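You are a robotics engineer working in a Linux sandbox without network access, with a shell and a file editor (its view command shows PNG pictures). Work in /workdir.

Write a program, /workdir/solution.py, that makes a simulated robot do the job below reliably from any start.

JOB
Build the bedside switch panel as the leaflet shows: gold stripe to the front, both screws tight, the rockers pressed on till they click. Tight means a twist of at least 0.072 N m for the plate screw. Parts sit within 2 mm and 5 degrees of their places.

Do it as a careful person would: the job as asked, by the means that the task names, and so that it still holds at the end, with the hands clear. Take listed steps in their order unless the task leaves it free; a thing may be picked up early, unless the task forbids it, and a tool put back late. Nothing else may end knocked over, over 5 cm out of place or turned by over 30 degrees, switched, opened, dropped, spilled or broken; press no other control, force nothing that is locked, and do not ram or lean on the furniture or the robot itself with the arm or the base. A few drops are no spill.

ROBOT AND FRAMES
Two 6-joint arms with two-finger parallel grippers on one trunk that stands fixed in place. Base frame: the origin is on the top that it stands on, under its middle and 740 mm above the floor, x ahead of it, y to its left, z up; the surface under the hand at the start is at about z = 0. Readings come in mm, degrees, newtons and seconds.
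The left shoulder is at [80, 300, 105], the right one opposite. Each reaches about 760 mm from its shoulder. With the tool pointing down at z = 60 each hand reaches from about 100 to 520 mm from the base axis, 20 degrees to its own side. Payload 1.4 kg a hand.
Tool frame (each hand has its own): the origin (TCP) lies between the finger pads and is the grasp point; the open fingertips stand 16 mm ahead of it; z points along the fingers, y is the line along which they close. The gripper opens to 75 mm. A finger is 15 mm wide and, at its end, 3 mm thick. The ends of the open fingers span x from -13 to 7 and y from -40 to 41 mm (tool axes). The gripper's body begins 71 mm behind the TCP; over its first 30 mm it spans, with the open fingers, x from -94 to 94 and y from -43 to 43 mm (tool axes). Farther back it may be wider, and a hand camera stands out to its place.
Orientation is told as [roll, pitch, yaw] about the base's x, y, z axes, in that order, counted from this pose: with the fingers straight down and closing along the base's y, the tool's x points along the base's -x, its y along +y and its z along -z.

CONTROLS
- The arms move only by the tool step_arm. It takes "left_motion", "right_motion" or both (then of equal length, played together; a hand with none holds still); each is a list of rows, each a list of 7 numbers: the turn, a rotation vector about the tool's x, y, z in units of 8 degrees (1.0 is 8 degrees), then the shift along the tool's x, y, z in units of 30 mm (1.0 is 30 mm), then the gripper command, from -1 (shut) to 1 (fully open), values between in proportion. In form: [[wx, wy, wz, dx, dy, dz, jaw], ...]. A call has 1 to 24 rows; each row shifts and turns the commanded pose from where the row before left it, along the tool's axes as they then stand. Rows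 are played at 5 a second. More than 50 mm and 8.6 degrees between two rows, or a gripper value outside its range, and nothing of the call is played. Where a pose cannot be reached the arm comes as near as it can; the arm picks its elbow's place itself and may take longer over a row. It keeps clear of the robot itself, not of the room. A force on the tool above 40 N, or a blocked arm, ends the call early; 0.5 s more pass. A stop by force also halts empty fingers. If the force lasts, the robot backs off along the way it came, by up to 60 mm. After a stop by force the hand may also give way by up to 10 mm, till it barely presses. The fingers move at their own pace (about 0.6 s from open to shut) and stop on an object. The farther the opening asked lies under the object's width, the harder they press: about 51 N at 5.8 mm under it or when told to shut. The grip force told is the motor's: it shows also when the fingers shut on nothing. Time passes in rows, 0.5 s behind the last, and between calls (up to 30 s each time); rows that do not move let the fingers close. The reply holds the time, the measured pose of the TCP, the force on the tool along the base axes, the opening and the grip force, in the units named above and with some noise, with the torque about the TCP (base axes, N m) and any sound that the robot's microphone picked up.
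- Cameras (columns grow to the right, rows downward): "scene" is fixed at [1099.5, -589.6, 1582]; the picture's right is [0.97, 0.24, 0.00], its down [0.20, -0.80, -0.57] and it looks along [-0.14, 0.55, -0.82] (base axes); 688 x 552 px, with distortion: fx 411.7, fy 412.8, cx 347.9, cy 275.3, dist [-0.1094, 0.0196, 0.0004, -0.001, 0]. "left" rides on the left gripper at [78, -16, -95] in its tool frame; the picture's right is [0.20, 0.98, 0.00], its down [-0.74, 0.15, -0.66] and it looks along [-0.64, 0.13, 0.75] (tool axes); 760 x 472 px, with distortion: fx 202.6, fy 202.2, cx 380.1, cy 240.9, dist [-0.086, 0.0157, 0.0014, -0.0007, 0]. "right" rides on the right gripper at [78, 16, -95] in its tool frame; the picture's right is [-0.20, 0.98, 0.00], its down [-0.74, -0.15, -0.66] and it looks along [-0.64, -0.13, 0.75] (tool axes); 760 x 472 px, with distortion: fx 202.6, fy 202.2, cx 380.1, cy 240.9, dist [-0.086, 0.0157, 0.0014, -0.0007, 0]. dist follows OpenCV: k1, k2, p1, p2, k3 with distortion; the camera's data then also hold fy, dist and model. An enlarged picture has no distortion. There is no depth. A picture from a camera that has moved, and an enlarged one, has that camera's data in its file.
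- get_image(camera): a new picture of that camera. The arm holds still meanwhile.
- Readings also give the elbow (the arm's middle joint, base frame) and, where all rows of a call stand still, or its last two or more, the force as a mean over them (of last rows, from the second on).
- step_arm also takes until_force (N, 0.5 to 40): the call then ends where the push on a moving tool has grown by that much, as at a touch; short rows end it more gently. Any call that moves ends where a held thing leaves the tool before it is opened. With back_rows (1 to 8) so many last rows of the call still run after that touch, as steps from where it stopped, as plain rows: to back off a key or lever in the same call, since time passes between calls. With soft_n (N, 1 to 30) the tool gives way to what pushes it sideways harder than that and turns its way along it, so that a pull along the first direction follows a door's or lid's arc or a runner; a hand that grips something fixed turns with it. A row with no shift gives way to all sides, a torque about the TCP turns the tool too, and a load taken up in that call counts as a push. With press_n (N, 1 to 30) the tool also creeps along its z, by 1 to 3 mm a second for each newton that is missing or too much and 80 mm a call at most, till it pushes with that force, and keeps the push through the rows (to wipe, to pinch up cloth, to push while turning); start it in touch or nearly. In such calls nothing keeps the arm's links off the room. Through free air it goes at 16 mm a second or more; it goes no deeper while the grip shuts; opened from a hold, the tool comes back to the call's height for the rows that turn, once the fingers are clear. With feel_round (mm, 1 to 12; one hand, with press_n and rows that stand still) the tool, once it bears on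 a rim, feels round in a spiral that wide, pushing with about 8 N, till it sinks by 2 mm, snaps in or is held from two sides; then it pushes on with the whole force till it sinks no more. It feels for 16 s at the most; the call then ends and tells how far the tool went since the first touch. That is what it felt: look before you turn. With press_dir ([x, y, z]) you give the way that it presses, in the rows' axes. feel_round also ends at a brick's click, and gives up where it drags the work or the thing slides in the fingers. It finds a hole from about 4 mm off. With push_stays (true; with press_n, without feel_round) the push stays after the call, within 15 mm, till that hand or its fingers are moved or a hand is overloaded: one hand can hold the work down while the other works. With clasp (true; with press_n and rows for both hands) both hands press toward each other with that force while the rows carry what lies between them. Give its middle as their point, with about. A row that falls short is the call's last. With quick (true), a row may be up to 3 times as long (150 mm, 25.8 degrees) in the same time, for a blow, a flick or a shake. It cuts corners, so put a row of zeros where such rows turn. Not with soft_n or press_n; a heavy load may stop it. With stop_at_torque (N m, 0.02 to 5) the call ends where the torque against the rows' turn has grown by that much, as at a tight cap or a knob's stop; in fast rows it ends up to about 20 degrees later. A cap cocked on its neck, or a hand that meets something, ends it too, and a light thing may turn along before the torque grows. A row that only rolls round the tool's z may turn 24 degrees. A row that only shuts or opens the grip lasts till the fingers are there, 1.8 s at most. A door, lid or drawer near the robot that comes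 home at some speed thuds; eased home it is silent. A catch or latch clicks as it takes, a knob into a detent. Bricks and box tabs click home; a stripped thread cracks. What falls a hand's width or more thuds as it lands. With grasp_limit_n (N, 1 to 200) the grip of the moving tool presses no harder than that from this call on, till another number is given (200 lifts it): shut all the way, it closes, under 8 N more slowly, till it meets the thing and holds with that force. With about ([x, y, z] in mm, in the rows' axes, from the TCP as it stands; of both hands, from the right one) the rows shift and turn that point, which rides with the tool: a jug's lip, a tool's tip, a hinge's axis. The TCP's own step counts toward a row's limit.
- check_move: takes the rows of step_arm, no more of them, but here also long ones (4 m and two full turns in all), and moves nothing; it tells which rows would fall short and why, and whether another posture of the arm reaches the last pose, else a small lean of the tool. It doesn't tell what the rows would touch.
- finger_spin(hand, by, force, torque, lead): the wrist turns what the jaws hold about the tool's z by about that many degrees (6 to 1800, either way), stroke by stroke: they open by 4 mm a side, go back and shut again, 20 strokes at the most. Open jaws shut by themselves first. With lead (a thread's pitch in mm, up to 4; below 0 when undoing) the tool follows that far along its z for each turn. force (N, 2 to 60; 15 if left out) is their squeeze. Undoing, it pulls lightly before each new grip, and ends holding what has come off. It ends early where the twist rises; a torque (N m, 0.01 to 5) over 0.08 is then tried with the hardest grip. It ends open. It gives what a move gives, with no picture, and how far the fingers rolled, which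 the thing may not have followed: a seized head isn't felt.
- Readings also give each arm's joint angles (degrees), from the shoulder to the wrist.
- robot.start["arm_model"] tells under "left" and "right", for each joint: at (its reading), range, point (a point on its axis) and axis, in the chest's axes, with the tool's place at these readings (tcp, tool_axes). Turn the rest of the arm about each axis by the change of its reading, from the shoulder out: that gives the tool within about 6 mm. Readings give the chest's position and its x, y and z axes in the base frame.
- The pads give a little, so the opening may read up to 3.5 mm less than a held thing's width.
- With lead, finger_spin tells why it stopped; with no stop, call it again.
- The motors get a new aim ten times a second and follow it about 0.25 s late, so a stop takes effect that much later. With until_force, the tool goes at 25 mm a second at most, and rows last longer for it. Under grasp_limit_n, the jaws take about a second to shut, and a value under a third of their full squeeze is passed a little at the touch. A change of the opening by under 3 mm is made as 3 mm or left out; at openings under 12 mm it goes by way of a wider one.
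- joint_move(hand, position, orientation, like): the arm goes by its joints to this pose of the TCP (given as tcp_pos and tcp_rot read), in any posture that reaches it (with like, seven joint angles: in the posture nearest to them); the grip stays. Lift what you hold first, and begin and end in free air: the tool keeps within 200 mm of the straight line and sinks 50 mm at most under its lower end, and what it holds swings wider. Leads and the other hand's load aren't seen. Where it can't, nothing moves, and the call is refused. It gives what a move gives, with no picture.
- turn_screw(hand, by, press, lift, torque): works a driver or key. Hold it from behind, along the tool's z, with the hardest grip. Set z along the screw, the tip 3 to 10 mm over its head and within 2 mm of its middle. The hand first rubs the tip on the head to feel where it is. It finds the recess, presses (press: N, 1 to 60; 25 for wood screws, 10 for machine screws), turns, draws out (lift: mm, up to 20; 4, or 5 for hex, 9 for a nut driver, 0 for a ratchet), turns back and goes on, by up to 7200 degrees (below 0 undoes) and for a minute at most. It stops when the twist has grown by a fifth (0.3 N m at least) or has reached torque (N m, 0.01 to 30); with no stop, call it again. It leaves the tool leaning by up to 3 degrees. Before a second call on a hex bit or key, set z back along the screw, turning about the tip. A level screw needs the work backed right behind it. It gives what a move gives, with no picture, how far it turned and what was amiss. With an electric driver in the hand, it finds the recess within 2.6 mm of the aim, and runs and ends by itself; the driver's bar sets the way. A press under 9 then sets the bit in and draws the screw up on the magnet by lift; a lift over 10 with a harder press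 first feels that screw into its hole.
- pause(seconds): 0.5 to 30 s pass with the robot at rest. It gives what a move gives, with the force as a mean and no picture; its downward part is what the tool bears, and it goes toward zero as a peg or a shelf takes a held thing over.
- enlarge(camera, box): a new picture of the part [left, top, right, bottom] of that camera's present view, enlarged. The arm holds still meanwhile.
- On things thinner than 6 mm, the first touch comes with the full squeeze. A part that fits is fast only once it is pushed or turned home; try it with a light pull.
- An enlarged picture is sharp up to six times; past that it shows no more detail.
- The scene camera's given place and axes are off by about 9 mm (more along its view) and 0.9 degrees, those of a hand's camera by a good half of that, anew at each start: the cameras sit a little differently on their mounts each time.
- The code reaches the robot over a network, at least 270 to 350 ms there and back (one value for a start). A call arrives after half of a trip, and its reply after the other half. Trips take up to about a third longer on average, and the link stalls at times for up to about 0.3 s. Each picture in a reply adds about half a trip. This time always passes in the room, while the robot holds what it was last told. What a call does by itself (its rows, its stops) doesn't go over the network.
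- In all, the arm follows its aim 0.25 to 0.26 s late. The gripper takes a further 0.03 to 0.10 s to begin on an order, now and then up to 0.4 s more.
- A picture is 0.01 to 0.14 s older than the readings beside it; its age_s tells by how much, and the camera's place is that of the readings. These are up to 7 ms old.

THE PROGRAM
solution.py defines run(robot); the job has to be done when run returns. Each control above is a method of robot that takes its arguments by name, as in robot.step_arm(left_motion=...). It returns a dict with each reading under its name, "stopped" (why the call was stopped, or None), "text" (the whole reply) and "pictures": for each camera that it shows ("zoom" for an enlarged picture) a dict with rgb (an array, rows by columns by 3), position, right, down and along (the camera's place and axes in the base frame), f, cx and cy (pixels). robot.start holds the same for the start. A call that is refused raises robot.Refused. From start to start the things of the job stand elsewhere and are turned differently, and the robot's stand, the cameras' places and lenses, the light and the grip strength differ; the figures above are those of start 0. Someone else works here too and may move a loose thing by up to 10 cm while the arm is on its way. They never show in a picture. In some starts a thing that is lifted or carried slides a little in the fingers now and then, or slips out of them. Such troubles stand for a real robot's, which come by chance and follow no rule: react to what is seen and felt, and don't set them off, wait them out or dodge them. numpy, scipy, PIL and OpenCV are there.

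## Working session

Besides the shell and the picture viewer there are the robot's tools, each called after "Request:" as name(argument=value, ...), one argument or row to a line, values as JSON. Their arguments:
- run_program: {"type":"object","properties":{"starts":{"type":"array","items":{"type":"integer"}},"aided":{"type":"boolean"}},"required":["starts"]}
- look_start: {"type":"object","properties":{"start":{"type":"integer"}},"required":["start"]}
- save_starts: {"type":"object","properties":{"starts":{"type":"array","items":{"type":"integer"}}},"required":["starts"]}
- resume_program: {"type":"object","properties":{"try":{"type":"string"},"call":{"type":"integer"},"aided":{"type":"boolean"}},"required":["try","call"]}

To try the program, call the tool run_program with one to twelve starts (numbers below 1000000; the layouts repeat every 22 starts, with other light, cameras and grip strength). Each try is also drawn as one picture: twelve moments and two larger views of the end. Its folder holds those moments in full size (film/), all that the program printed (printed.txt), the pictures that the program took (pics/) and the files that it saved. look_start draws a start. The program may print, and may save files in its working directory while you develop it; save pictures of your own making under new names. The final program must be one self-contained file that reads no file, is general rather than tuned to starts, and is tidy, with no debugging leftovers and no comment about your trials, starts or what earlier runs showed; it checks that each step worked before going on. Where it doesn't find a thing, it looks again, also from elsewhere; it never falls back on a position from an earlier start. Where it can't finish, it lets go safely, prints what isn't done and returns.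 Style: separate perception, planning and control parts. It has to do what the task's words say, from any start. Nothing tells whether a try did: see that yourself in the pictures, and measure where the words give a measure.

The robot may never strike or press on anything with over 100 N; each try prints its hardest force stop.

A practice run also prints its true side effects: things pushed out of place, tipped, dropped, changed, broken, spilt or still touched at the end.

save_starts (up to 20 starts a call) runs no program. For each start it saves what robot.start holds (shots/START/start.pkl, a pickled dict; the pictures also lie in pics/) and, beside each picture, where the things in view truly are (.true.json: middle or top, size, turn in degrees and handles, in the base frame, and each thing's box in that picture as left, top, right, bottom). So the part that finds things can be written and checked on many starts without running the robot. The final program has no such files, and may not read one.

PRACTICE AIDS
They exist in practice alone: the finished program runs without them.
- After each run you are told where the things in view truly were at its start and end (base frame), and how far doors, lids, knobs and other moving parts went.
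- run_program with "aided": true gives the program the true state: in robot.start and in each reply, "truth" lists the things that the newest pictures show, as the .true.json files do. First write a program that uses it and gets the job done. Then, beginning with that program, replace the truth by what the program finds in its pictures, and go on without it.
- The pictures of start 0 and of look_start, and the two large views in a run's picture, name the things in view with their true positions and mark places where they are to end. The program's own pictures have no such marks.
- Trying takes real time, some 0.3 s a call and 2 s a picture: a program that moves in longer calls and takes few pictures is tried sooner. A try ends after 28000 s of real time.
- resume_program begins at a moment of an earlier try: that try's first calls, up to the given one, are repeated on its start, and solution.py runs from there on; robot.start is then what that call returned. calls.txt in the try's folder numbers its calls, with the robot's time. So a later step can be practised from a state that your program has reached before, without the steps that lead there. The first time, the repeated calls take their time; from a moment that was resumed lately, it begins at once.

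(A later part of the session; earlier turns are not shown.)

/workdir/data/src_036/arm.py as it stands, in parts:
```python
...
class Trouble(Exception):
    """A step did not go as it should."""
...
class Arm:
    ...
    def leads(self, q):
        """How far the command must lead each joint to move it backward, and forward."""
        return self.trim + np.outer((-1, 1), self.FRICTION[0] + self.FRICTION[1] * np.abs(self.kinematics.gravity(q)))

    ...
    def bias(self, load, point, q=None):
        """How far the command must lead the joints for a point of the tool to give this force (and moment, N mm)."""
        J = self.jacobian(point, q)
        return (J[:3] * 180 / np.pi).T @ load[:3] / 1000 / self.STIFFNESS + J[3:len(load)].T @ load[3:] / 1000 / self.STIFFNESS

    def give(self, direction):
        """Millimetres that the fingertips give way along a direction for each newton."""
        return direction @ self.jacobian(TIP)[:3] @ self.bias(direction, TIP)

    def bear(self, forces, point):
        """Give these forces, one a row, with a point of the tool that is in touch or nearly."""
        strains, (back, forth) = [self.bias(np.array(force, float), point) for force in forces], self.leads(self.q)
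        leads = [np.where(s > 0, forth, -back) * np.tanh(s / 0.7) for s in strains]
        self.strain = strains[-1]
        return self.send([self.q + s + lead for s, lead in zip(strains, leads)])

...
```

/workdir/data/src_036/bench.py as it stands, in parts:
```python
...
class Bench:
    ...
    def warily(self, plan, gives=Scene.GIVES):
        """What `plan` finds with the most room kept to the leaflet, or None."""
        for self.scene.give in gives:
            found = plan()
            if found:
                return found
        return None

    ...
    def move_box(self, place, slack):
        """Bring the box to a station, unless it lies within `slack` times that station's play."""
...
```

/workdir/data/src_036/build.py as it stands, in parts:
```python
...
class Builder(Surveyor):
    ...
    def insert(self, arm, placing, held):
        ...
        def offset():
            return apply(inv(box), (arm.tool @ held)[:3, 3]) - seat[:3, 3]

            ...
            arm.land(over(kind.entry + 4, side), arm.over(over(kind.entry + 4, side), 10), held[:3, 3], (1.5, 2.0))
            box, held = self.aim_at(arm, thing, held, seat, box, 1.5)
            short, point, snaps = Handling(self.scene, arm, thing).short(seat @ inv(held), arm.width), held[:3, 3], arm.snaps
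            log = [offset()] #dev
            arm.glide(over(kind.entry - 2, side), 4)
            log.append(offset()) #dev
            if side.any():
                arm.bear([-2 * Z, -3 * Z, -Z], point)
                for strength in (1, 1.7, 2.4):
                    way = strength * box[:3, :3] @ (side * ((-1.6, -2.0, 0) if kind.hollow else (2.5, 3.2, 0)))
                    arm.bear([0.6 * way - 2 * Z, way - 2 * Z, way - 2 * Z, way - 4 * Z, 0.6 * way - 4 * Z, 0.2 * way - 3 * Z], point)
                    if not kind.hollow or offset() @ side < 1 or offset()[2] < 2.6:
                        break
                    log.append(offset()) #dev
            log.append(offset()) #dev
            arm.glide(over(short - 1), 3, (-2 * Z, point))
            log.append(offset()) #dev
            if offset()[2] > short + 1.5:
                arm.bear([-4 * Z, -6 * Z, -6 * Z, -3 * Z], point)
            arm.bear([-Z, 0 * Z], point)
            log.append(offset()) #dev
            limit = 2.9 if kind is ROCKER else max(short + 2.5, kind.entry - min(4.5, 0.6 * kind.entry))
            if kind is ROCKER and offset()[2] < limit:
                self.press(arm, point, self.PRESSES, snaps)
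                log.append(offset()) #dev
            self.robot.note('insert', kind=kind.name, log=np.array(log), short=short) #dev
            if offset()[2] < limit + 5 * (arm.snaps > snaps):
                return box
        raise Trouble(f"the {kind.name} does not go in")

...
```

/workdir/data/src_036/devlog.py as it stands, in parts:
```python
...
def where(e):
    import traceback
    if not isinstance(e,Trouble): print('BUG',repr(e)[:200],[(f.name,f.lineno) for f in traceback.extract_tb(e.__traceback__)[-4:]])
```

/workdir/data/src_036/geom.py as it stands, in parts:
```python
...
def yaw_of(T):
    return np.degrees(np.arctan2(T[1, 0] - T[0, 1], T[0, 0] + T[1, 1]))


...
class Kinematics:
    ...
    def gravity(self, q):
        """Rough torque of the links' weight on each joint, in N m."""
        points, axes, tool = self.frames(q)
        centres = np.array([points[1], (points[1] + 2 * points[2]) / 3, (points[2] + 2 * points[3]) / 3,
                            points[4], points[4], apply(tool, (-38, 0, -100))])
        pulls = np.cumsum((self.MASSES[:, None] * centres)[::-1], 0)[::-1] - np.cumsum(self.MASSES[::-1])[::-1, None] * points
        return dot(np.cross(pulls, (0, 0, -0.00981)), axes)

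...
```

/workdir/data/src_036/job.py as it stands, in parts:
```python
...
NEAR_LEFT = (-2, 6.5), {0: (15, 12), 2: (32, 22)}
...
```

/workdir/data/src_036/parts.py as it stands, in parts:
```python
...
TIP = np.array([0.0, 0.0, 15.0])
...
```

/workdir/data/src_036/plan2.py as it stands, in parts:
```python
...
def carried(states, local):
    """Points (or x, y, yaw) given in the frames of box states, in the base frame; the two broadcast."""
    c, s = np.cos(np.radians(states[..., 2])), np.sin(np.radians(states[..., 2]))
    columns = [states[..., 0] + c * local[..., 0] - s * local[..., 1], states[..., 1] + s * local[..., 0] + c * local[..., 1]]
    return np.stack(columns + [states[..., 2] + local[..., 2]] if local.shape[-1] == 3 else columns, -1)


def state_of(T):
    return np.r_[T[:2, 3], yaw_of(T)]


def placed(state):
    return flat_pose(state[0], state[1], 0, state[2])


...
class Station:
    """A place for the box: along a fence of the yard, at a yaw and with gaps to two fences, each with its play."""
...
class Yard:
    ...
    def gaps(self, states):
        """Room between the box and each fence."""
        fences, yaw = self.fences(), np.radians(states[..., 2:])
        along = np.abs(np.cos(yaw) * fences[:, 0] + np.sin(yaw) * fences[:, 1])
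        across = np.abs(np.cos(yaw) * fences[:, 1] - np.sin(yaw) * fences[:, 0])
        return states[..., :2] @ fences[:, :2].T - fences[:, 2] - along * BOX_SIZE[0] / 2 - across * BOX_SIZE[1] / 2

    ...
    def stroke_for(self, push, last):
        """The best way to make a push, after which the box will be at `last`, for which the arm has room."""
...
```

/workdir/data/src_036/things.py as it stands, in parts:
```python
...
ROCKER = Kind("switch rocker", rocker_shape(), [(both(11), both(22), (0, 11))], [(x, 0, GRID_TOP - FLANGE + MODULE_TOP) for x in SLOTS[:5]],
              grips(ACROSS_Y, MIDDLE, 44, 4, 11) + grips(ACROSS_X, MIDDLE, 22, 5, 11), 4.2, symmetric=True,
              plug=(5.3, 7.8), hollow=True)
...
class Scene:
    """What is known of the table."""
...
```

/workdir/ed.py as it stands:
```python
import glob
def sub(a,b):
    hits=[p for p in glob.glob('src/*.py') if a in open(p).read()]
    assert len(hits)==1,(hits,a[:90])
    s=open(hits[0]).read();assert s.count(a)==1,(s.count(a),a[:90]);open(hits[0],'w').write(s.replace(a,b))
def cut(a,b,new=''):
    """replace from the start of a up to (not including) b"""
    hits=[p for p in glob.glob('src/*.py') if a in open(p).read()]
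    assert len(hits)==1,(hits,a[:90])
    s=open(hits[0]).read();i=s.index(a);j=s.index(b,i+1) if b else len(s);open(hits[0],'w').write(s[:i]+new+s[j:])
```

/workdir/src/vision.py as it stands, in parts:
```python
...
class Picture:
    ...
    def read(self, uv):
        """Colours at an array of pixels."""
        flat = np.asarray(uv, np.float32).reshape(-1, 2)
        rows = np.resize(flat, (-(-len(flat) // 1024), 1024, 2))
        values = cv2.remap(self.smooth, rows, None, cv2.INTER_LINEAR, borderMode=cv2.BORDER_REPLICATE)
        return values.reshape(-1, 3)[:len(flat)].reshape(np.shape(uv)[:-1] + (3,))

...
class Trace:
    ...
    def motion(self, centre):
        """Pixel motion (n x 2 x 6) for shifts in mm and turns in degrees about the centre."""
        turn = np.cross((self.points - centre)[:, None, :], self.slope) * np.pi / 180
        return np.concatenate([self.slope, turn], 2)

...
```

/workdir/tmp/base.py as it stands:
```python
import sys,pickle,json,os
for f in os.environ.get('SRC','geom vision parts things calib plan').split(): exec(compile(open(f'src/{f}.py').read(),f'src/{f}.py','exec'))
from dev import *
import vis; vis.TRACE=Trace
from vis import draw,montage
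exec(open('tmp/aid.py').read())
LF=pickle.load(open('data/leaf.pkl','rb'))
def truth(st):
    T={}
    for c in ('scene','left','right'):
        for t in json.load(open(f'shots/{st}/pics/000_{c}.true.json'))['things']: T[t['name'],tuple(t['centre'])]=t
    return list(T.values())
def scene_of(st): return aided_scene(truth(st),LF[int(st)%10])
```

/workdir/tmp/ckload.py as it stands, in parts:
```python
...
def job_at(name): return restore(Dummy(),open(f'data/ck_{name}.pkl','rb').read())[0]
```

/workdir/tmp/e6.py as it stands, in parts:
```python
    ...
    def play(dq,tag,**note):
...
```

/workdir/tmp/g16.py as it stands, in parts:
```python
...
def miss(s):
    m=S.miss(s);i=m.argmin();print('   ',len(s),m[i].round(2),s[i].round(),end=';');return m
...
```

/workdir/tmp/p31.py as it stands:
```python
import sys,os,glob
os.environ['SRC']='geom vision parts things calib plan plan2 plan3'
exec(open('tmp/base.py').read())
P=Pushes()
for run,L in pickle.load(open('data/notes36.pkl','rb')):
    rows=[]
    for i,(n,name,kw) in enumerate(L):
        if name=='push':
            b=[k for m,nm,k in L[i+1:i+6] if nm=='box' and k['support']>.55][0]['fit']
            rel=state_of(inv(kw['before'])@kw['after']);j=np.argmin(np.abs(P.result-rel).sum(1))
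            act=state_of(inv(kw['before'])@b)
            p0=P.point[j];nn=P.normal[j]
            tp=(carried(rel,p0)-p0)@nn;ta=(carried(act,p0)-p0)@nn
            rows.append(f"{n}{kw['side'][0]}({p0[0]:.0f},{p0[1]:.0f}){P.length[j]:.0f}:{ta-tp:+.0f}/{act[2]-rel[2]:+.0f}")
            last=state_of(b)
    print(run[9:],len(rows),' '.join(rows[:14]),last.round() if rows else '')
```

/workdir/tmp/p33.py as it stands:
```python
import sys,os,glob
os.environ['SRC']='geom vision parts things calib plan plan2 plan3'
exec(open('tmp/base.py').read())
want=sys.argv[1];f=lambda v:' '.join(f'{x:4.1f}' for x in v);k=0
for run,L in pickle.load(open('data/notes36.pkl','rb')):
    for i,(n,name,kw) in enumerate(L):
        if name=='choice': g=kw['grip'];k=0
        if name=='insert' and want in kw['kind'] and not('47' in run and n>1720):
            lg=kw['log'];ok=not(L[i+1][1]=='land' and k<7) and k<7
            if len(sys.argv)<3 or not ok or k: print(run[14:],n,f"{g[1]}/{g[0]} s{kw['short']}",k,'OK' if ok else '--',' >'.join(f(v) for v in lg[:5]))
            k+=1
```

```bash
cd /workdir && cat src/plan2.py src/bench.py; cat tmp/g15.py tmp/g14.py
```

```text
def pointing(kinematics, p, lean, swing, roll):
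    """Rotation of a tool near p that leans away from its arm, swings toward the middle and rolls."""
    away = p - kinematics.base
    heading = np.degrees(np.arctan2(away[1], away[0]))
    return rot("z", heading) @ rot("y", -lean) @ rot("x", -kinematics.sign * swing) @ rot("z", roll) @ DOWN


def viewpoints(calibration, frame, q, points, distances):
    """Tool poses from which the hand's camera sees the points, the best first; q is the present posture."""
    kinematics, lens, middle = calibration.kinematics, calibration.lens, points.mean(0)
    aim = rot("x", -33)
    found = []
    for distance, height, round_, roll in itertools.product(distances, (42, 56, 70, 84), range(0, 360, 30), range(0, 360, 30)):
        R = rot("z", round_) @ rot("y", 90 + height)
        camera = pose(middle - distance * R[:, 2], R @ rot("z", roll) @ aim)
        T = camera @ inv(lens)
        if T[2, 3] > 80 and T[2, 2] < -0.5 and kinematics.margin(T) > 6:
            frame.pose = camera
            seen = frame.open_view(points).mean()
            travel = np.abs((kinematics.inverse(T)[0] - q) * (1, 1, 1, 0.7, 0.7, 0.6)).max()
            found.append((seen + height / 250 - distance / 800 - travel / 400, T))
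    return [T for _, T in sorted(found, key=lambda item: -item[0])]


# ======================================================================================
# Planning: moving the box
# ======================================================================================


class Pushes:
    """Fingertip pushes square to the box's walls, and what each does to the box, in the box's frame."""

    SPIN, DRAG = 120.0, 9.0
    FEET = np.array(list(itertools.product(both(117.0), both(46.0))))
    LENGTHS = (10, 15, 21, 28, 37, 48, 60, 75, 92, 112, 135)

    def __init__(self):
        x, y = BOX_SIZE[:2] / 2
        along = (-116, -85, -58, -35, 0, 35, 58, 85, 116)
        spots = [(s, k * y, 0, -k) for k in (-1, 1) for s in along]
        spots += [(k * x, s, -k, 0) for k in (-1, 1) for s in (-36, -18, 0, 18, 36)]
        rows = np.array([(*spot, length) for spot in spots for length in self.LENGTHS], float)
        self.point, self.normal, self.length = rows[:, 0:2], rows[:, 2:4], rows[:, 4]
        self.lever = self.point[:, 0] * self.normal[:, 1] - self.point[:, 1] * self.normal[:, 0]
        # The box stands on its corners and turns by as much as makes them rub the least.
        turns = np.linspace(-0.008, 0.008, 321)[:, None, None, None]
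        rubs = (1 - turns * self.lever[:, None, None]) * self.normal[:, None] + turns * self.FEET[:, ::-1] * (-1, 1)
        work = np.linalg.norm(rubs, axis=-1).mean(-1)
        self.turn, self.share = turns.ravel()[work.argmin(0)], work.min(0)
        self.result, self.halfway = self.motion(1.0), self.motion(0.5)

    def motion(self, fraction):
        """The box's x, y and yaw after this fraction of each push."""
        turn = fraction * self.length * self.turn
        slide = fraction * self.length - turn * self.lever
        chord = self.normal * (slide * np.sinc(turn / (2 * np.pi)))[:, None]
        return np.c_[carried(np.c_[0 * chord, np.degrees(turn / 2)], chord), np.degrees(turn)]


def carried(states, local):
    """Points (or x, y, yaw) given in the frames of box states, in the base frame; the two broadcast."""
    c, s = np.cos(np.radians(states[..., 2])), np.sin(np.radians(states[..., 2]))
    columns = [states[..., 0] + c * local[..., 0] - s * local[..., 1], states[..., 1] + s * local[..., 0] + c * local[..., 1]]
    return np.stack(columns + [states[..., 2] + local[..., 2]] if local.shape[-1] == 3 else columns, -1)


def state_of(T):
    return np.r_[T[:2, 3], yaw_of(T)]


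def placed(state):
    return flat_pose(state[0], state[1], 0, state[2])


def friction(state, later):
    """Force and moment (N mm) about its middle that slide the box on toward a later state, for each newton of drag."""
    motion = np.r_[later[:2] - state[:2], Pushes.SPIN * np.radians(wrap(later[2] - state[2]))]
    fx, fy, moment = unit(motion)
    return np.array([fx, fy, 0, 0, 0, moment * Pushes.SPIN])


class Station:
    """A place for the box: along a fence of the yard, at a yaw and with gaps to two fences, each with its play."""

    def __init__(self, yard, turn, wanted):
        self.yard, self.fences, (yaw, self.swing) = yard, list(wanted), turn
        self.gap, self.play = np.array(list(wanted.values()), float).T
        normals = yard.fences()[self.fences, :2]
        self.state = np.array([0, 0, yaw + wrap(np.degrees(np.arctan2(normals[0, 1], normals[0, 0])), 90)])
        self.state[:2] = np.linalg.solve(normals, self.gap - yard.gaps(self.state)[self.fences])

    def miss(self, states):
        """How far box states lie from here; under one is near enough."""
        off = np.abs(self.yard.gaps(states)[..., self.fences] - self.gap) / self.play
        return np.maximum(off.max(-1), np.abs(wrap(states[..., 2] - self.state[2])) / self.swing)


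class Yard:
    """The free table between the leaflet and the trays, where the box is pushed about."""

    ORIGIN, CELL, CELLS = np.array([290.0, -260.0]), 15.0, (28, 35)
    TILTS = sorted(itertools.product((0, 12, 24, 36, 46), (0, 15, 30)), key=lambda tilt: np.hypot(*tilt))
    TIP_HEIGHT = 32.0

    def __init__(self, scene, arms):
        self.scene, self.arms, self.pushes = scene, arms, Pushes()
        leaflet = Scene()
        leaflet.leaflet, leaflet.give = scene.leaflet, 0
        around = leaflet.surroundings()
        self.tilts = np.full((2, *self.CELLS, 2), np.nan)
        for (k, arm), cell in itertools.product(enumerate(arms), np.ndindex(self.CELLS)):
            p = np.r_[self.ORIGIN + np.array(cell) * self.CELL, self.TIP_HEIGHT + 15]
            if p[1] * arm.kinematics.sign > -90:
                for (lean, swing), roll in itertools.product(self.TILTS, (0, 80 * arm.kinematics.sign)):
                    T = pose(p, pointing(arm.kinematics, p, lean, swing, roll))
                    if arm.reaches(T, around, 0, rise=25, spare=3):
                        self.tilts[(k, *cell)] = T[:2, 2]
                        break

    def fences(self):
        """Lines (inward normal and offset) along the left tray, the right tray, the leaflet and the table's far edge."""
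        left, right = self.scene.trays["left"], self.scene.trays["right"]
        sides = [(-left[:3, 0], apply(left, (-TRAY_HALF[0], 0, 0))), (right[:3, 0], apply(right, (TRAY_HALF[0], 0, 0))),
                 (-self.scene.leaflet[:3, 1], self.scene.leaflet[:3, 3]), (-X, 690 * X)]
        return np.array([np.r_[n[:2], n @ p] for n, p in sides])

    def gaps(self, states):
        """Room between the box and each fence."""
        fences, yaw = self.fences(), np.radians(states[..., 2:])
        along = np.abs(np.cos(yaw) * fences[:, 0] + np.sin(yaw) * fences[:, 1])
        across = np.abs(np.cos(yaw) * fences[:, 1] - np.sin(yaw) * fences[:, 0])
        return states[..., :2] @ fences[:, :2].T - fences[:, 2] - along * BOX_SIZE[0] / 2 - across * BOX_SIZE[1] / 2

    def route(self, state, goal):
        """Box states from one to the other, about 12 mm apart, that keep off the fences."""
        way = np.r_[goal[:2] - state[:2], wrap(goal[2] - state[2])]
        t = np.linspace(0, 1, int(np.linalg.norm(way * (1, 1, 2.2)) / 12) + 3)[:, None]
        states, normals = state + t * way, self.fences()[:, :2]
        wanted = np.minimum(16, np.minimum(self.gaps(state) + 60 * t, self.gaps(goal) + 60 * (1 - t)))
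        for _ in range(30):
            states[1:-1] = (states[:-2] + 6 * states[1:-1] + states[2:]) / 8
            states[:, :2] += 0.7 * np.maximum(wanted - self.gaps(states), 0) @ normals
        return states

    def hold_for(self, route, opening):
        """The arm and the grip on a wall that take the box farthest along a route, and over how many of its states."""
        around, before, best = self.scene.surroundings(), self.scene.obstacles(), (-np.inf,)
        for arm, grip in itertools.product(self.arms, BOX.grips):
            if arm.reaches(placed(route[0]) @ grip.pose, before, opening, rise=30, spare=1):
                count = 1
                while count < len(route) and arm.reaches(placed(route[count]) @ grip.pose, around, opening, 30, spare=2):
                    count += 1
                merit = count + 3 * (count == len(route)) - grip.lean / 40 - abs(grip.centre[0]) / 100
                if count > 1 and merit > best[0]:
                    best = merit, arm, grip, count
        return best[1:]

    def workable(self, states):
        """For each state and push: whether an arm can make it, and where the box ends."""
        pushes, states = self.pushes, states[:, None]
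        result = carried(states, pushes.result)
        able = np.ones((2, *result.shape[:2]), bool)
        for state, back in ((states, 8), (result, 0)):
            cell = np.round((carried(state, pushes.point - back * pushes.normal) - self.ORIGIN) / self.CELL).astype(int)
            i, j = np.moveaxis(np.clip(cell, 0, np.array(self.CELLS) - 1), -1, 0)
            able &= dot(self.tilts[:, i, j], carried(state, pushes.normal) - state[..., :2]) > -0.03
        least = np.minimum(self.gaps(states) - 0.5, 2 + 0.06 * pushes.length[:, None])
        free = (self.gaps(result) > least).all(-1) & (self.gaps(carried(states, pushes.halfway)) > least).all(-1)
        return able.any(0) & free, result

    def plan(self, state, miss, barred=()):
        """The first push of the shortest series after which miss(states) is under one."""
        states, firsts, costs, seen = state[None], np.array([-1]), np.zeros(1), np.zeros(0, int)
        for depth in range(14):
            found = []
            for part in np.array_split(np.arange(len(states)), len(states) // 200 + 1):
                able, result = self.workable(states[part])
                if not depth:
                    able[:, list(barred)] = False
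                i, push = np.nonzero(able)
                cost = costs[part][i] + (self.pushes.length[push] / 150) ** 2
                found.append((result[i, push], np.where(depth, firsts[part][i], push), cost))
            states, firsts, costs = map(np.concatenate, zip(*found))
            if not len(states):
                break
            misses = miss(states)
            if misses.min() < 0.7:
                best = np.argmin(np.where(misses < 0.7, costs + misses, np.inf))
                return firsts[best]
            cells = np.round(np.c_[states[:, :2] / 8, states[:, 2] % 360 / 4]).astype(int) @ (1, 200, 40000)
            order = np.argsort(costs, kind="stable")
            keep = order[np.unique(cells[order], return_index=True)[1]]
            keep = keep[~np.isin(cells[keep], seen)]
            keep = keep[np.argsort(misses[keep])[:1200]]
            states, firsts, costs, seen = states[keep], firsts[keep], costs[keep], np.r_[seen, cells[keep]]
        return None

    def strokes(self, push):
        """Ways for an arm to make a push, the best first: the arm, its tool's poses and the wall's normals on the way."""
        pushes, found = self.pushes, []
        states = carried(state_of(self.scene.box), np.array([pushes.motion(t)[push] for t in np.linspace(0, 1, 7)]))
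        points = carried(states, pushes.point[push])
        normals = np.c_[carried(states, pushes.normal[push]) - states[:, :2], np.zeros(7)]
        for arm, (lean, swing), roll in itertools.product(self.arms, self.TILTS, range(-100, 101, 20)):
            R = pointing(arm.kinematics, np.r_[points[3], 0], lean, swing, roll)
            finger = SHUT_FINGERS @ R.T
            rise = self.TIP_HEIGHT - finger[:, 2].min()
            finger = finger[finger[:, 2] + rise < COVER_TOP]
            ahead = finger @ normals.T
            overhang = (ahead.max(0) - ahead[finger[:, 2] < finger[:, 2].min() + 8].max(0)).max()
            way = [pose(np.r_[p - finger[a > a.max() - 0.7].mean(0)[:2], rise], R) for p, a in zip(points, ahead.T)]
            if overhang < 0.8 and min(arm.kinematics.margin(T) for T in way[::6]) > 4:
                toward = min((normals @ R[:, 2]).min(), 0.25)
                found.append((np.hypot(lean, swing) - 100 * toward + abs(roll) / 10, arm, way, normals))
        return [item[1:] for item in sorted(found, key=lambda item: item[0])]

    def stroke_for(self, push, last):
        """The best way to make a push, after which the box will be at `last`, for which the arm has room."""
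        before, around, assembly = self.scene.obstacles(), self.scene.surroundings(), self.scene.assembly()
        for arm, way, normals in self.strokes(push):
            start, later = shifted(way[0], -8 * normals[0]), around.joined(assembly, shifted(last, 5 * normals[-1]))
            if arm.reaches(start, before, 0, rise=30, spare=1) and arm.reaches(way[-1], later, 0, rise=30):
                return arm, way, normals
        return None


SHUT_FINGERS = np.array([p for (x0, y0, z0), (x1, y1, z1) in zip(FINGER, FINGER[1:]) for k in (-1, 1)
                         for a, b in (((6, k * (y0 - 1.5), z0), (6, k * (y1 - 1.5), z1)), ((x0, k, z0), (x1, k, z1)))
                         for p in spread(a, b, 1.0)])


# ======================================================================================
# Control: looking at the box and moving it
# ======================================================================================


class Bench:
    """Both arms and the table."""

    REST = np.array([-4.0, 8.0, 78.0, 72.0, 90.0, 0.0])
    YARD = ((340, 640), (-200, 200))

    def __init__(self, robot):
        self.robot, self.scene, self.yard = robot, Scene(), None
        self.arms = self.left, self.right = Arm(robot, "left"), Arm(robot, "right")
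        self.active, self.friction, self.leaflets = None, Pushes.DRAG, {}

    def use(self, arm):
        """Clear the table for this arm, whose commanded pose may have changed while the other one worked."""
        if self.active not in (None, arm):
            self.park(self.active)
        arm.in_step &= self.active is arm
        self.active, self.scene.leaflet = arm, self.leaflets[arm.side]
        return arm

    def park(self, arm):
        arm.travel(arm.calibration.tool(self.REST), self.scene.obstacles())

    def warily(self, plan, gives=Scene.GIVES):
        """What `plan` finds with the most room kept to the leaflet, or None."""
        for self.scene.give in gives:
            found = plan()
            if found:
                return found
        return None

    def face(self, arm, points, distances, skip=0):
        """Take the hand to where its camera sees these points well."""
        obstacles = self.scene.obstacles()
        for T in viewpoints(arm.calibration, arm.frame, arm.q, points, distances):
            if arm.reaches(T, obstacles, max(arm.width, arm.opening), spare=6):
                skip -= 1
                if skip < 0:
                    return arm.travel(T, obstacles)
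        raise Trouble("there is no place to look from")

    def see_box(self, arm, shift, turn, guesses=()):
        """Find the box again: within `shift` mm and `turn` degrees of where it should be or of other guesses, else anywhere."""
        scene, shape = self.scene, self.scene.assembly_shape()
        offsets = lattice(x=(shift, 3), y=(shift, 3), z=(3, 3), yaw=(turn, 1.5))

        def candidates(pictures):
            yield from (scene.box, *guesses)
            for T in scan(shape, pictures, self.YARD, 0, 5, 4):
                yield flat_pose(*T[:3, 3], yaw_of(scene.box) + wrap(yaw_of(T) - yaw_of(scene.box), 180))

        for attempt in range(4):
            rim = apply(scene.box, [(x, y * (1 + attempt), 40) for x in np.linspace(-140, 140, 7) for y in both(56)])
            self.face(self.use(arm), rim, (190, 240, 300), skip=8 * attempt)
            shot = arm.look(None)
            for guess in candidates(shot.pictures):
                fit = locate(shape, guess, shot.pictures, offsets, 2.5, [shift, shift, 3, 0.7, 0.7, turn])
                self.robot.note('box', guess=scene.box, fit=fit.pose, support=fit.support, amount=fit.amount) #dev
                if fit.support > 0.6 - 0.02 * attempt and fit.amount > 40:
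                    key = object()
                    arm.survey.add(key, 0.0, shot, fit)
                    arm.survey.adjust()
                    scene.box = level_pose(arm.survey.places[key], 0)
                    return
        raise Trouble("the box is not to be seen")

    def push(self, push):
        """Make one push with shut fingers and see what came of it; False if no arm can make it."""
        scene, pushes = self.scene, self.yard.pushes
        length, first = pushes.length[push], scene.box
        last = placed(carried(state_of(first), pushes.result[push]))
        stroke = self.warily(lambda: self.yard.stroke_for(push, last), Scene.GIVES[:3])
        if not stroke:
            return False
        arm, way, normals = stroke
        start = shifted(way[0], -8 * normals[0])
        self.use(arm).opening = 0
        arm.travel(shifted(start, 30 * Z), scene.obstacles())
        arm.glide(start, 14)
        felt = arm.shove(way, normals, 0.85 * self.friction * pushes.share[push], 20, length > 50)
        if felt is not None:
            self.friction += min(length / 200, 0.4) * (np.clip(felt / pushes.share[push], 4, 16) - self.friction)
        away = shifted(pose(arm.tool[:3, 3], way[-1][:3, :3]), -8 * normals[-1])
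        arm.glide(away, 12)
        arm.glide(shifted(away, 30 * Z), 20)
        self.robot.note('push', before=first, after=last, side=arm.side, length=length, give=scene.give, felt=felt and felt / pushes.share[push], friction=self.friction) #dev
        scene.box = last
        self.see_box(arm, 10 + 0.12 * length, 4 + 0.05 * length, [blend(first, last, t) for t in (0.66, 0.33, 0)])
        return True

    def drag(self, station):
        """Pinch a wall of the open box and draw it toward a station, as far as one grip allows; False if no arm can."""
        scene, opening = self.scene, WALL + 12
        route = self.yard.route(state_of(scene.box), station.state)
        hold = self.warily(lambda: self.yard.hold_for(route, opening), Scene.GIVES[1:4])
        if not hold:
            return False
        arm, grip, count = hold
        self.use(arm).opening = opening
        arm.travel(arm.over(scene.box @ grip.pose, 35), scene.obstacles())
        arm.glide(scene.box @ grip.pose, 12)
        arm.fingers(0)
        held = inv(arm.tool) @ scene.box
        first = scene.box #dev
        stops = [*range(5, count - 3, 8), count - 1] if abs(arm.width - WALL) < 2.5 else []
        for begin, end in zip([0] + stops + stops[-1:] * 2, stops + stops[-1:] * 2):
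            state = state_of(arm.tool @ held)
            if begin == end and np.linalg.norm(wrap(route[end] - state) * (1, 1, 2)) < 5:
                break
            states = np.vstack([state, route[min(begin + 1, end):end + 1]])
            path = [arm.joints(placed(s) @ inv(held)) for s in states[1:]]
            loads = [friction(a, b) for a, b in zip(states, states[1:])]
            if not arm.drive(path, 10, [arm.bias(self.friction * load, held[:3, 3], q) for load, q in zip(loads, path)]):
                break
            short = wrap(route[end] - state_of(arm.tool @ held))
            gives = arm.jacobian(held[:3, 3]) @ arm.bias(loads[-1], held[:3, 3])
            work = loads[-1][[0, 1, 5]] * (1, 1, np.pi / 180)
            self.friction = np.clip(self.friction + 0.6 * (work @ short) / (work @ gives[[0, 1, 5]]), 3, 20)
        scene.box = placed(state_of(arm.tool @ held))
        self.robot.note('drag', before=first, after=scene.box, goal=route[count - 1], side=arm.side, width=arm.width, count=(count, len(route)), give=scene.give) #dev
        arm.glide(arm.tool)
        arm.release(opening, 35)
        self.see_box(arm, 18, 9)
        return True

    def move_box(self, place, slack):
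        """Bring the box to a station, unless it lies within `slack` times that station's play."""
        barred, pushes, moves = [], self.yard.pushes, 0
        for _ in range(70):
            state, station = state_of(self.scene.box), Station(self.yard, *place)
            if station.miss(state) < (min(slack, 1) + moves / 40 if moves else slack):
                return
            if self.scene.holds(COVER) or not self.drag(station):
                push = self.yard.plan(state, station.miss, barred)
                if push is None:
                    break
                longer = np.where((pushes.point == pushes.point[push]).all(1), pushes.length - pushes.length[push], np.nan)
                if not self.push(push):
                    barred += list(np.flatnonzero(longer >= 0))
                    continue
                moved = np.linalg.norm(wrap(state_of(self.scene.box) - state) * (1, 1, 2)) > 4
                barred = [] if moved else barred + list(np.flatnonzero(longer <= 0))
            moves += 1
        if station.miss(state) > 2:
            raise Trouble("the box can't be brought to where it is needed")
exec(open('tmp/ckload.py').read())
b=job_at('036_start86_683');sc=b.scene;y=b.yard;P=y.pushes;st=state_of(sc.box);S=Station(y,*NEAR_LEFT)
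print(st,y.gaps(st),S.state,y.fences())
able,res=y.workable(st[None]);print(able.sum())
import collections
d=collections.defaultdict(list)
for k in np.flatnonzero(able[0]): d[tuple(P.point[k].round())].append(int(P.length[k]))
for k,v in d.items(): print(k,v)
barred=[]
for i in range(70):
    t=time.time();k=y.plan(st,S.miss,barred)
    if k is None: print('none');break
    last=placed(carried(st,P.result[k]));ok=b.warily(lambda:y.stroke_for(k,last),Scene.GIVES[:3])
    print(P.point[k],P.length[k],bool(ok),f'{time.time()-t:.1f}')
    if ok: break
    barred+=list(np.flatnonzero((P.point==P.point[k]).all(1)&(P.length>=P.length[k])))
for k in (0,1):
    print('\n'.join(''.join('#' if np.isfinite(y.tilts[k,i,j,0]) else '.' for j in range(35))[::-1]+f' {290+15*i}' for i in range(0,24,2)))
exec(open('tmp/g9.py').read().split("def dry")[0])
def sim(st,seed):
    rng=np.random.default_rng(seed);b=job_of(st);sc=b.scene;sc.leaflet=b.leaflets['left']
    if sc.leaflet[1,3]>-7: sc.leaflet=b.leaflets['left']=shifted(sc.leaflet,(0,-18-sc.leaflet[1,3],0));b.yard=Yard(sc,b.arms)
    for kind,i,_,_ in STEPS[:10]: sc.loose(kind)[0].seat=kind.seats[i]
    out=[]
    for rep in range(3):
        s=Station(b.yard,*CROSSWISE);sc.box=placed(s.state+rng.uniform(-1,1,3)*(8,8,3));log=[];P=b.yard.pushes
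        def push(k):
            last=placed(carried(state_of(sc.box),P.result[k]))
            if not b.warily(lambda:b.yard.stroke_for(k,last),Scene.GIVES[:3]): log.append('x');return False
            t=P.turn.copy();P.turn=t*rng.uniform(.75,1.25)+rng.normal()*.0007
            r=P.motion(max(1+rng.normal()*3/P.length[k],0))[k]+rng.normal(size=3)*(1,1,0)*(1+P.length[k]/30);P.turn=t
            sc.box=placed(carried(state_of(sc.box),r));log.append(f'{P.length[k]:.0f}');return True
        b.push=push
        try: b.move_box(NEAR_LEFT,1);ok='ok'
        except Trouble: ok='FAIL'
        print(st,ok,' '.join(log),b.yard.gaps(state_of(sc.box))[[0,2]].round(0),round(yaw_of(sc.box)),flush=True)
for st in map(int,sys.argv[1:]): sim(st,st)
```

```bash
cd /workdir && cat tmp/ckload.py; cat > tmp/e3.py <<'EOF'
from ed import *
sub('''        """The first push of the shortest series after which miss(states) is under one."""
        states, firsts, costs, seen = state[None], np.array([-1]), np.zeros(1), np.zeros(0, int)
''','''        """The first push of a short series that brings miss(states) well under one, or else as low as it can; None if none helps."""
        states, firsts, costs, seen = state[None], np.array([-1]), np.zeros(1), np.zeros(0, int)
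        least, chosen = miss(state) - 0.1, None
''')
sub('''            if misses.min() < 0.7:
                best = np.argmin(np.where(misses < 0.7, costs + misses, np.inf))
                return firsts[best]
''','''            values = np.maximum(misses, 0.7) + 0.06 * depth + 0.01 * (costs + misses)
            if values.min() < least:
                least, chosen = values.min(), firsts[values.argmin()]
            if misses.min() < 0.7 or least < 0.77 + 0.06 * depth:
                break
''')
sub('''np.r_[seen, cells[keep]]
        return None
''','''np.r_[seen, cells[keep]]
        return chosen
''')
sub('''        """Bring the box to a station, unless it lies within `slack` times that station's play."""''','''        """Bring the box as near to a station as may be, unless it lies within `slack` times that station's play."""''')
sub('''                if push is None:
                    break
''','''                if push is None:
                    return
''')
sub('''            moves += 1
        if station.miss(state) > 2:
            raise Trouble("the box can't be brought to where it is needed")
''','''            moves += 1
''')
EOF
./py tmp/e3.py; cat > tmp/g17.py <<'EOF'
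exec(open('tmp/ckload.py').read())
def sim(b,seed,reps=3):
    rng=np.random.default_rng(seed);sc=b.scene;start=state_of(sc.box)
    for rep in range(reps):
        sc.box=placed(start+rng.uniform(-1,1,3)*(8,8,3)*(rep>0));log=[];P=b.yard.pushes;t0=time.time()
        def push(k):
            last=placed(carried(state_of(sc.box),P.result[k]))
            if not b.warily(lambda:b.yard.stroke_for(k,last),Scene.GIVES[:3]): log.append('x');return False
            t=P.turn.copy();P.turn=t*rng.uniform(.75,1.25)+rng.normal()*.0007
            r=P.motion(max(1+rng.normal()*3/P.length[k],0))[k]+rng.normal(size=3)*(1,1,0)*(1+P.length[k]/30);P.turn=t
            sc.box=placed(carried(state_of(sc.box),r));log.append(f'{P.length[k]:.0f}');return True
        b.push=push
        b.move_box(NEAR_LEFT,1)
        print(' '.join(log),b.yard.gaps(state_of(sc.box))[[0,2]].round(0),round(yaw_of(sc.box)),Station(b.yard,*NEAR_LEFT).miss(state_of(sc.box)).round(2),f'{time.time()-t0:.0f}s',flush=True)
sim(job_at('036_start86_683'),1,4)
EOF
timeout 570 ./py tmp/g17.py
```

```text
import sys,os
os.environ['SRC']='geom vision parts things calib find plan plan2 plan3 arm bench survey build screw job devlog'
exec(open('tmp/base.py').read())
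class Dummy:
    n=0
    def note(s,*a,**k): pass
def job_at(name): return restore(Dummy(),open(f'data/ck_{name}.pkl','rb').read())[0]
135 75 92 60 x 10 10 [22. 11.] 4 1.04 3s
135 37 112 37 15 48 x x x 10 [20. 17.] 4 1.08 5s
112 60 60 15 75 10 37 x x 10 75 112 21 15 [19. 41.] 5 1.12 6s
x 135 60 75 37 135 75 60 37 37 92 135 48 75 92 15 15 28 15 21 112 10 [18. 18.] 5 1.15 12s
```

```bash
cd /workdir && cat > tmp/r1.py <<'EOF'
exec(open('tmp/ckload.py').read())
b=job_at('036_start79_1033');a=b.left
print(a.q.round(1),a.trim.round(2),a.leads(a.q).round(2),a.kinematics.gravity(a.q).round(2))
print(a.bias(-Z,TIP).round(2),a.give(Z))
b=job_at('036_start86_683');a=b.left
print(a.q.round(1),a.trim.round(2),a.leads(a.q).round(2))
EOF
./py tmp/r1.py; ./py tmp/p33.py rocker 2>&1 | cut -c1-220 | awk 'NR<=70'
```

```text
[26.4 40.4 59.2 75.9 89.7 25.9] [[ 0.   -0.32 -0.04 -0.53  0.1  -0.28]
 [ 0.05 -0.29  0.31 -0.42 -0.14 -0.06]] [[-0.4  -1.82 -0.96 -1.38 -0.7  -1.13]
 [ 0.45  1.21  1.23  0.43  0.66  0.79]] [ 0.    9.42  4.29  0.06  0.02 -0.  ]
[ 0.    0.29  0.16 -0.13  0.07 -0.  ] 2.745596248433973
[36.7 21.2 76.7 54.8 86.6 27.3] [[-0.05 -0.32 -0.05 -0.24 -0.15  0.23]
 [ 0.17 -0.23 -0.   -0.28  0.05 -0.11]] [[-0.45 -1.62 -1.03 -1.09 -0.95 -0.62]
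 [ 0.57  1.07  0.97  0.57  0.85  0.74]]
72 851 0/90 s0.0 0 -- -1.5  3.1 12.2 >-4.3  2.6  4.3 > 1.1  1.6  3.9 >-0.4  0.9  3.5 > 0.9  1.6  4.5
72 862 0/90 s0.0 1 -- -1.9  3.0 10.9 >-2.3  2.4  6.7 > 3.0  1.8  5.5 > 1.7  0.6  3.5 > 3.0  1.3  4.6
72 877 0/90 s0.0 2 -- -1.9  0.5  6.6 >-1.9 -0.2  4.2 >-0.8  1.3  3.8 >-1.3  1.5  3.1 >-0.4  1.8  4.3
72 892 0/90 s0.0 3 -- -1.1  0.4 11.4 >-3.1 -1.0  6.3 >-4.6  0.7  4.1 >-4.1  1.4  4.1 >-3.7  1.5  4.1
72 903 0/90 s0.0 4 -- -1.9  3.6 10.3 >-1.4  2.6  6.7 > 2.8  1.6  4.7 > 0.0  2.4  2.8 > 0.9  3.4  3.5
72 917 0/90 s0.0 5 OK -1.9  3.7 10.2 >-2.3  2.9  5.6 > 1.2  3.2  3.1 > 2.4  0.7  3.1 > 0.1  0.8  0.5
72 949 5/0 s0.0 0 OK -0.9  0.9 10.0 >-2.8  3.1  4.0 > 2.2  0.6  3.5 > 1.0  0.7  0.5 > 1.7  2.0  1.3
72 985 0/0 s0.0 0 OK -1.9  1.7 10.4 >-2.3  4.1  3.7 >-1.6  2.5  3.7 >-0.7  2.2  3.8 > 2.4  0.8  4.1
72 1016 0/0 s0.0 0 OK -2.0  1.6 11.4 >-2.0  4.1  6.1 > 0.4  2.6  3.9 > 2.2  0.6  3.7 > 0.5  0.4  1.1
72 1045 0/0 s0.0 0 OK -2.7  1.0 10.2 >-2.2  2.8  6.1 > 0.9  1.1  4.0 >-0.1  0.4  1.0 > 0.9  1.7  2.0
73 892 25/270 s0.0 0 OK -1.5  1.1  8.3 >-2.3  1.3  3.6 > 2.3 -1.4  4.6 > 2.1 -0.3  0.5 > 2.1 -0.0  1.4
73 924 20/0 s0.0 0 OK -1.7  0.7  8.9 >-2.3  2.2  3.0 > 1.3 -0.4  3.8 > 2.0 -0.6  0.1 > 2.0 -0.7  0.8
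73 959 10/0 s0.0 0 OK -1.3  0.8 10.7 >-0.7  3.2  3.7 > 1.9  1.3  3.3 > 1.4 -0.6  0.7 > 1.9  0.5  1.7
73 987 15/0 s0.0 0 OK -2.2  2.2  9.2 >-1.1  2.5  3.2 > 1.7  0.1  3.0 > 1.7 -0.4  0.5 > 1.8  0.1  0.9
73 1018 15/0 s0.0 0 OK -1.1  2.0  9.2 >-0.7  2.4  3.1 > 2.6 -0.9  2.7 > 2.2 -1.3  0.6 > 2.5 -1.1  0.7
79 981 0/270 s0.0 0 OK -2.1  2.9  9.8 >-1.4  2.3  5.1 > 0.8  2.4  3.3 > 1.5 -0.1  2.7 > 1.0  0.2  0.9
79 1011 10/0 s0.0 0 OK -3.1  2.1 10.6 >-2.2  1.8  6.2 >-0.4 -0.6  3.1 > 0.8  0.6  0.6 >-0.1  1.7  2.4
79 1033 5/0 s0.0 0 -- -2.6  2.2 11.6 >-1.6  2.0  5.8 > 1.6 -1.4  4.7 > 0.7  0.7  0.9 > 1.8  1.3  5.5
79 1041 5/0 s0.0 1 -- -1.9  0.3 10.5 >-1.7  1.2  4.8 > 0.8 -0.4  3.2 > 1.0 -0.5  1.4 > 0.4  0.3  4.1
79 1051 5/0 s0.0 2 -- -1.2 -0.4  9.0 >-2.1  0.3  3.9 >-2.8  1.5  3.8 >-2.6  2.2  3.9 >-2.3  1.7  4.0
79 1060 5/0 s0.0 3 -- -1.8 -1.3  8.6 >-1.8 -0.5  3.6 >-1.4  0.2  3.2 > 1.2  1.5  2.8 > 1.2  0.6  0.8
79 1073 5/0 s0.0 4 -- -1.7 -0.4 10.9 >-3.9  1.6  3.4 >-2.0 -0.9  3.5 >-2.0 -1.0  3.3 >-1.9 -0.9  3.4
79 1085 5/0 s0.0 5 OK -3.1  1.6  8.5 >-1.2  4.2  5.3 > 1.2 -0.0  2.9 > 0.8 -0.0  1.4 >-0.5  0.4  2.8
79 1112 0/0 s0.0 0 -- -2.9  0.7  6.7 >-2.6  1.2  6.0 > 2.6 -2.6  5.8 > 3.5 -2.2  4.1 > 3.4 -1.9  5.2
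79 1121 0/0 s0.0 1 -- -2.7  0.9 11.6 >-1.2  1.4  6.8 > 2.4 -3.7  6.1 > 2.9 -3.6  4.4 > 2.7 -3.3  6.6
79 1130 0/0 s0.0 2 -- -1.6 -1.1 11.3 >-1.7 -0.5  5.1 >-0.0  1.3  3.8 > 1.0  0.5  1.8 > 1.4  0.3  4.1
79 1139 0/0 s0.0 3 -- -0.7 -1.1 11.2 >-1.0 -0.7  5.2 > 1.4  6.2  6.1 > 1.3  2.8  4.3 > 1.2  4.2  5.0
79 1150 0/0 s0.0 4 -- -2.0  0.7  8.4 >-2.3  1.2  5.9 > 3.0 -4.0  5.9 > 2.9 -3.1  4.1 > 2.2 -3.6  6.2
79 1161 0/0 s0.0 5 -- -2.9  1.3 11.4 >-2.8  0.8  6.3 > 2.8 -3.9  6.2 > 2.8 -2.8  4.4 > 2.7 -3.7  8.5
79 1172 0/0 s0.0 6 -- -1.4 -0.7 11.2 >-0.7 -0.7 10.6 > 1.6  7.6 11.6 > 1.1  0.8  1.7 > 0.6  0.5  3.2
79 1185 0/0 s0.0 7 -- -0.9 -0.9  8.7 >-1.4  0.0  5.8 > 2.7  5.5  6.5 > 2.0  1.3  4.3 > 1.2  2.2  4.7
79 1228 10/0 s0.0 0 -- -2.5  1.6  8.7 >-0.9  2.4  8.1 >-0.1 -1.6  4.8 >-1.0 -1.2  3.4 >-1.0  0.1  7.0
79 1239 10/0 s0.0 1 -- -0.6 -0.1 11.3 >-2.2  0.8  7.7 > 0.9 -3.5  4.7 > 0.4 -4.7  3.5 >-2.0 -1.8  5.0
79 1254 10/0 s0.0 2 -- -1.7 -1.5  9.7 >-1.7 -1.2  7.9 >-3.6  7.8  5.1 >-2.7  3.0  3.7 >-3.4  4.5  6.6
79 1265 10/0 s0.0 3 -- -2.8 -0.9  9.7 >-2.2 -0.2  7.7 >-2.8  8.4  5.3 >-2.5  6.2  4.1 >-3.8  5.7  6.9
79 1277 10/0 s0.0 4 -- -2.5  1.1  8.9 >-1.7  1.0  6.3 >-3.3 -0.3  3.3 > 4.5 -12.3  7.1 > 2.0 -5.5  3.5
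79 1289 10/0 s0.0 5 -- -2.2  0.3  8.3 >-2.6  2.0  4.7 >-0.8  0.4  3.8 > 3.9 -13.6  7.0 > 2.1 -4.8  3.6
79 1302 10/0 s0.0 6 -- -1.8 -2.5 10.5 >-2.2 -0.7  6.0 >-7.2  2.4  3.9 >-6.4  2.6  4.1 > 0.9 13.6  7.0
79 1319 10/0 s0.0 7 -- -4.0 -1.2  6.8 >-3.2  0.1  5.8 >-6.0  0.6  3.8 >-3.8  2.2  4.2 > 2.5 12.2  7.3
79 1370 0/0 s0.0 0 -- -1.8  1.3 10.0 >-2.2  0.5  7.3 > 2.8 -5.6  4.9 > 3.0 -5.4  3.3 > 2.0 -6.5  4.6
79 1383 0/0 s0.0 1 -- -1.4  1.0 11.6 >-3.9  1.0  5.2 > 1.5 -3.9  4.7 > 2.3 -3.4  3.4 > 1.9 -4.0  7.1
79 1392 0/0 s0.0 2 -- -3.1  0.2 11.5 >-1.7 -1.4  8.3 > 3.2  6.2  4.7 > 1.4  2.1  2.7 > 1.3  0.8  7.0
79 1400 0/0 s0.0 3 -- -1.8 -1.4 11.1 >-1.7 -1.9  5.5 > 0.6  0.8  1.7 > 0.4  0.7  0.8 >-0.5 -0.1  4.8
79 1412 0/0 s0.0 4 --  0.0  1.1 11.4 >-2.9  1.6  4.9 > 1.4 -0.7  4.2 > 1.1  0.0  1.0 > 0.6 -0.4  4.5
79 1428 0/0 s0.0 5 OK -2.0  0.4 11.8 >-3.3  1.0  4.5 >-0.2 -1.7  3.8 > 1.0  0.2  0.8 > 0.1 -0.4  1.6
79 1463 0/0 s0.0 0 OK -1.7  0.2  8.7 >-3.0  1.7  5.3 >-0.4  0.4  2.5 > 0.3 -0.3  1.0 >-0.9  0.2  2.2
80 861 0/90 s0.0 0 OK -2.6  1.6  9.0 >-1.1  3.6  3.4 > 1.1  0.5  2.3 > 0.6  1.5 -0.1 > 1.2  0.9  0.6
80 887 5/0 s0.0 0 OK -1.4  2.0  8.4 >-2.1  0.7  4.0 > 0.8 -1.7  3.0 > 0.5 -1.1  0.3 > 1.0 -0.8  1.0
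80 912 0/0 s0.0 0 OK -1.1  2.4  7.8 >-1.7  2.4  3.4 >-0.5  1.8  2.7 > 1.2 -0.6  2.4 > 0.1  0.3 -0.1
80 940 0/0 s0.0 0 OK -1.4  2.1  9.2 >-1.2  1.2  4.6 >-1.7  1.1  2.6 > 0.6 -1.4  2.3 > 0.4 -0.2 -0.1
80 969 0/0 s0.0 0 -- -1.2  0.7 10.2 >-1.3  1.2  4.1 >-1.3 -1.0  3.7 >-1.0  0.6  3.5 >-0.7  0.9  4.1
80 983 0/0 s0.0 1 OK -2.4  0.8  8.8 >-2.4 -0.2  4.6 >-2.9 -1.4  3.5 > 0.5 -1.0  3.2 > 0.6 -0.4  0.8
81 1029 15/0 s0.0 0 OK -2.2  1.1  9.5 >-2.9  2.5  2.8 > 1.5  0.4  2.7 > 1.3 -0.8  1.9 > 2.6  0.8  2.7
81 1060 10/0 s0.0 0 OK -0.0  2.4  9.4 >-1.8  3.6  3.2 > 2.3  0.6  3.1 > 2.3 -0.3 -0.0 > 2.8  0.3  0.4
81 1087 5/0 s0.0 0 OK -0.6  0.6 10.9 >-2.0  0.7  3.3 > 2.5  0.2  2.5 > 2.1 -1.0  0.2 > 2.2 -1.0  0.7
81 1114 0/0 s0.0 0 OK -0.7  1.3 10.0 >-2.8  3.1  3.2 >-1.4  3.1  3.0 > 1.4  0.2  2.4 > 0.9 -0.7  0.2
81 1139 0/0 s0.0 0 OK -2.2  2.8  9.4 >-1.4  2.3  4.7 >-0.9  2.7  3.5 >-0.3 -0.4  2.6 >-0.6 -0.4  0.3
82 879 0/270 s0.0 0 OK -1.8  2.8 11.2 >-2.0  0.7  4.0 > 0.8 -2.1  3.2 > 0.7 -1.9  0.8 > 1.3 -2.3  1.3
82 904 5/0 s0.0 0 OK -1.6  2.1  9.9 >-2.2  2.7  3.4 > 0.6 -0.4  3.0 > 0.7 -0.5  0.5 > 0.9 -0.8  1.1
82 930 0/0 s0.0 0 OK -0.2  1.4  9.1 >-1.8  2.4  3.0 >-1.9  1.4  2.8 >-1.5  0.3  3.0 > 1.0 -1.2  2.4
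82 955 0/0 s0.0 0 OK -0.7  2.1  9.6 >-2.3  3.2  3.2 >-1.8  3.1  2.9 > 0.8 -0.5  2.9 > 0.6 -0.7  0.3
82 986 0/0 s0.0 0 OK -1.7  1.3 10.3 >-2.1  2.1  3.6 >-1.8  1.9  3.3 >-0.2  0.1  3.1 >-0.2 -0.1  0.7
84 918 15/0 s0.0 0 OK -1.7  2.3 11.0 >-4.4  3.5  3.9 >-1.7 -0.2  3.8 > 1.1 -1.2  3.0 > 1.4 -0.3  0.8
84 950 10/0 s0.0 0 OK -1.1  2.0  7.7 >-2.2  2.9  4.2 > 1.4 -0.2  3.9 > 1.1 -0.1  1.2 > 0.9 -0.2  1.6
84 977 5/0 s0.0 0 OK -2.0  1.8  9.8 >-2.6  2.0  4.0 > 0.1 -1.1  4.3 >-0.1 -0.5  1.4 >-0.1 -0.5  1.9
84 1005 0/0 s0.0 0 OK -1.9  1.6  8.9 >-3.7  2.4  3.4 >-0.1 -1.3  3.4 > 0.7  0.0  0.7 >-0.6  0.2  1.1
84 1035 0/0 s0.0 0 OK -2.8  1.3  9.0 >-3.6  1.9  4.2 >-1.0 -1.0  3.1 >-0.6  0.0  0.6 >-1.4 -0.9  0.8
87 977 15/0 s0.0 0 OK -2.3  2.6  9.9 >-2.8  2.6  3.3 > 2.0 -1.8  4.0 > 1.9 -0.8  0.4 > 2.2 -0.5  0.8
87 1005 10/0 s0.0 0 OK -0.9  2.2  9.9 >-1.8  2.6  3.6 > 1.6  0.0  2.7 > 1.3 -0.2  0.5 > 1.3 -0.4  0.9
87 1030 5/0 s0.0 0 -- -1.8  1.2  8.6 >-0.3  0.5  6.4 > 3.6 -3.3  5.3 > 3.0 -3.0  3.0 > 2.9 -3.9  3.9
```

```bash
cd /workdir && cat > tmp/e4.py <<'EOF'
from ed import *
sub('''        leads = [np.where(s > 0, forth, -back) * np.tanh(s / 0.7) for s in strains]''','''        leads = [(forth + back) / 2 + (forth - back) / 2 * np.tanh(s / 0.7) for s in strains]''')
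sub('''                for strength in (1, 1.7, 2.4):''','''                for strength in (1, 1.45, 1.9):''')
cut('''            if offset()[2] > short + 1.5:
                arm.bear([-4''','''            limit = 2.9 if kind is ROCKER''','''            if kind is not ROCKER or offset()[2] > 2.1:
                if offset()[2] > short + 1.5:
                    arm.bear([-4 * Z, -6 * Z, -6 * Z, -3 * Z], point)
                arm.bear([-Z, 0 * Z], point)
            log.append(offset()) #dev
''')
EOF
./py tmp/e4.py; ./py tmp/p31.py 2>&1 | cut -c1-150 | head -120
```

```text
start72 5 656l(35,52)92:+35/-14 666r(-85,-52)60:-1/-0 675r(-134,36)37:+9/-3 684r(-85,-52)75:-1/+1 691r(-85,-52)28:+1/-0 [466.  99.   2.]
start73 5 638l(58,52)37:+15/-6 646l(116,52)135:+5/-1 657r(-134,36)48:+21/-1 666r(-35,-52)60:+27/-7 675r(-116,-52)28:-3/+1 [480.  61.   5.]
start74 0  
start77 0  
start78 1 879r(-116,52)10:-3/-1 [387.  28.  91.]
start79 11 699l(35,52)75:+35/-11 710r(-134,36)15:-15/+2 719r(-134,36)48:-5/+1 729l(35,52)28:+3/-2 738r(-58,-52)48:+0/-0 748r(-58,-52)60:-3/+1 759l(-13
start80 4 654l(35,52)135:+8/-1 665r(-134,36)37:-1/-0 674r(-85,-52)75:+3/-1 682r(-85,-52)112:+4/-1 [467. 106.  -3.]
start81 19 651l(0,52)75:+2/+5 659l(116,52)112:+11/-2 668r(-58,-52)37:+4/-3 679l(0,52)48:-7/-14 689r(-85,-52)92:-1/-1 699l(-58,52)112:+6/+2 710r(0,-52)
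start82 7 677l(116,52)112:+2/-0 689r(-134,36)92:+3/+0 698l(35,52)37:+16/-5 705l(-58,52)21:+0/+1 715r(0,-52)21:+25/-8 723r(-116,-52)60:+1/-0 732r(-85,-
start84 6 670l(58,52)92:+4/-1 677l(35,52)48:+15/-5 687r(-134,36)28:+9/+0 695r(-58,-52)75:-1/-0 705r(-116,-52)92:-3/+0 715r(-85,-52)10:-3/+1 [476.  88.
start86 0  
start87 6 654r(-134,36)28:-0/+1 664l(35,52)112:+2/-0 675r(-134,36)75:+3/-0 684l(85,52)10:+12/-2 694r(-58,-52)92:+0/+0 702r(-116,-52)75:+1/-0 [482. 103
```

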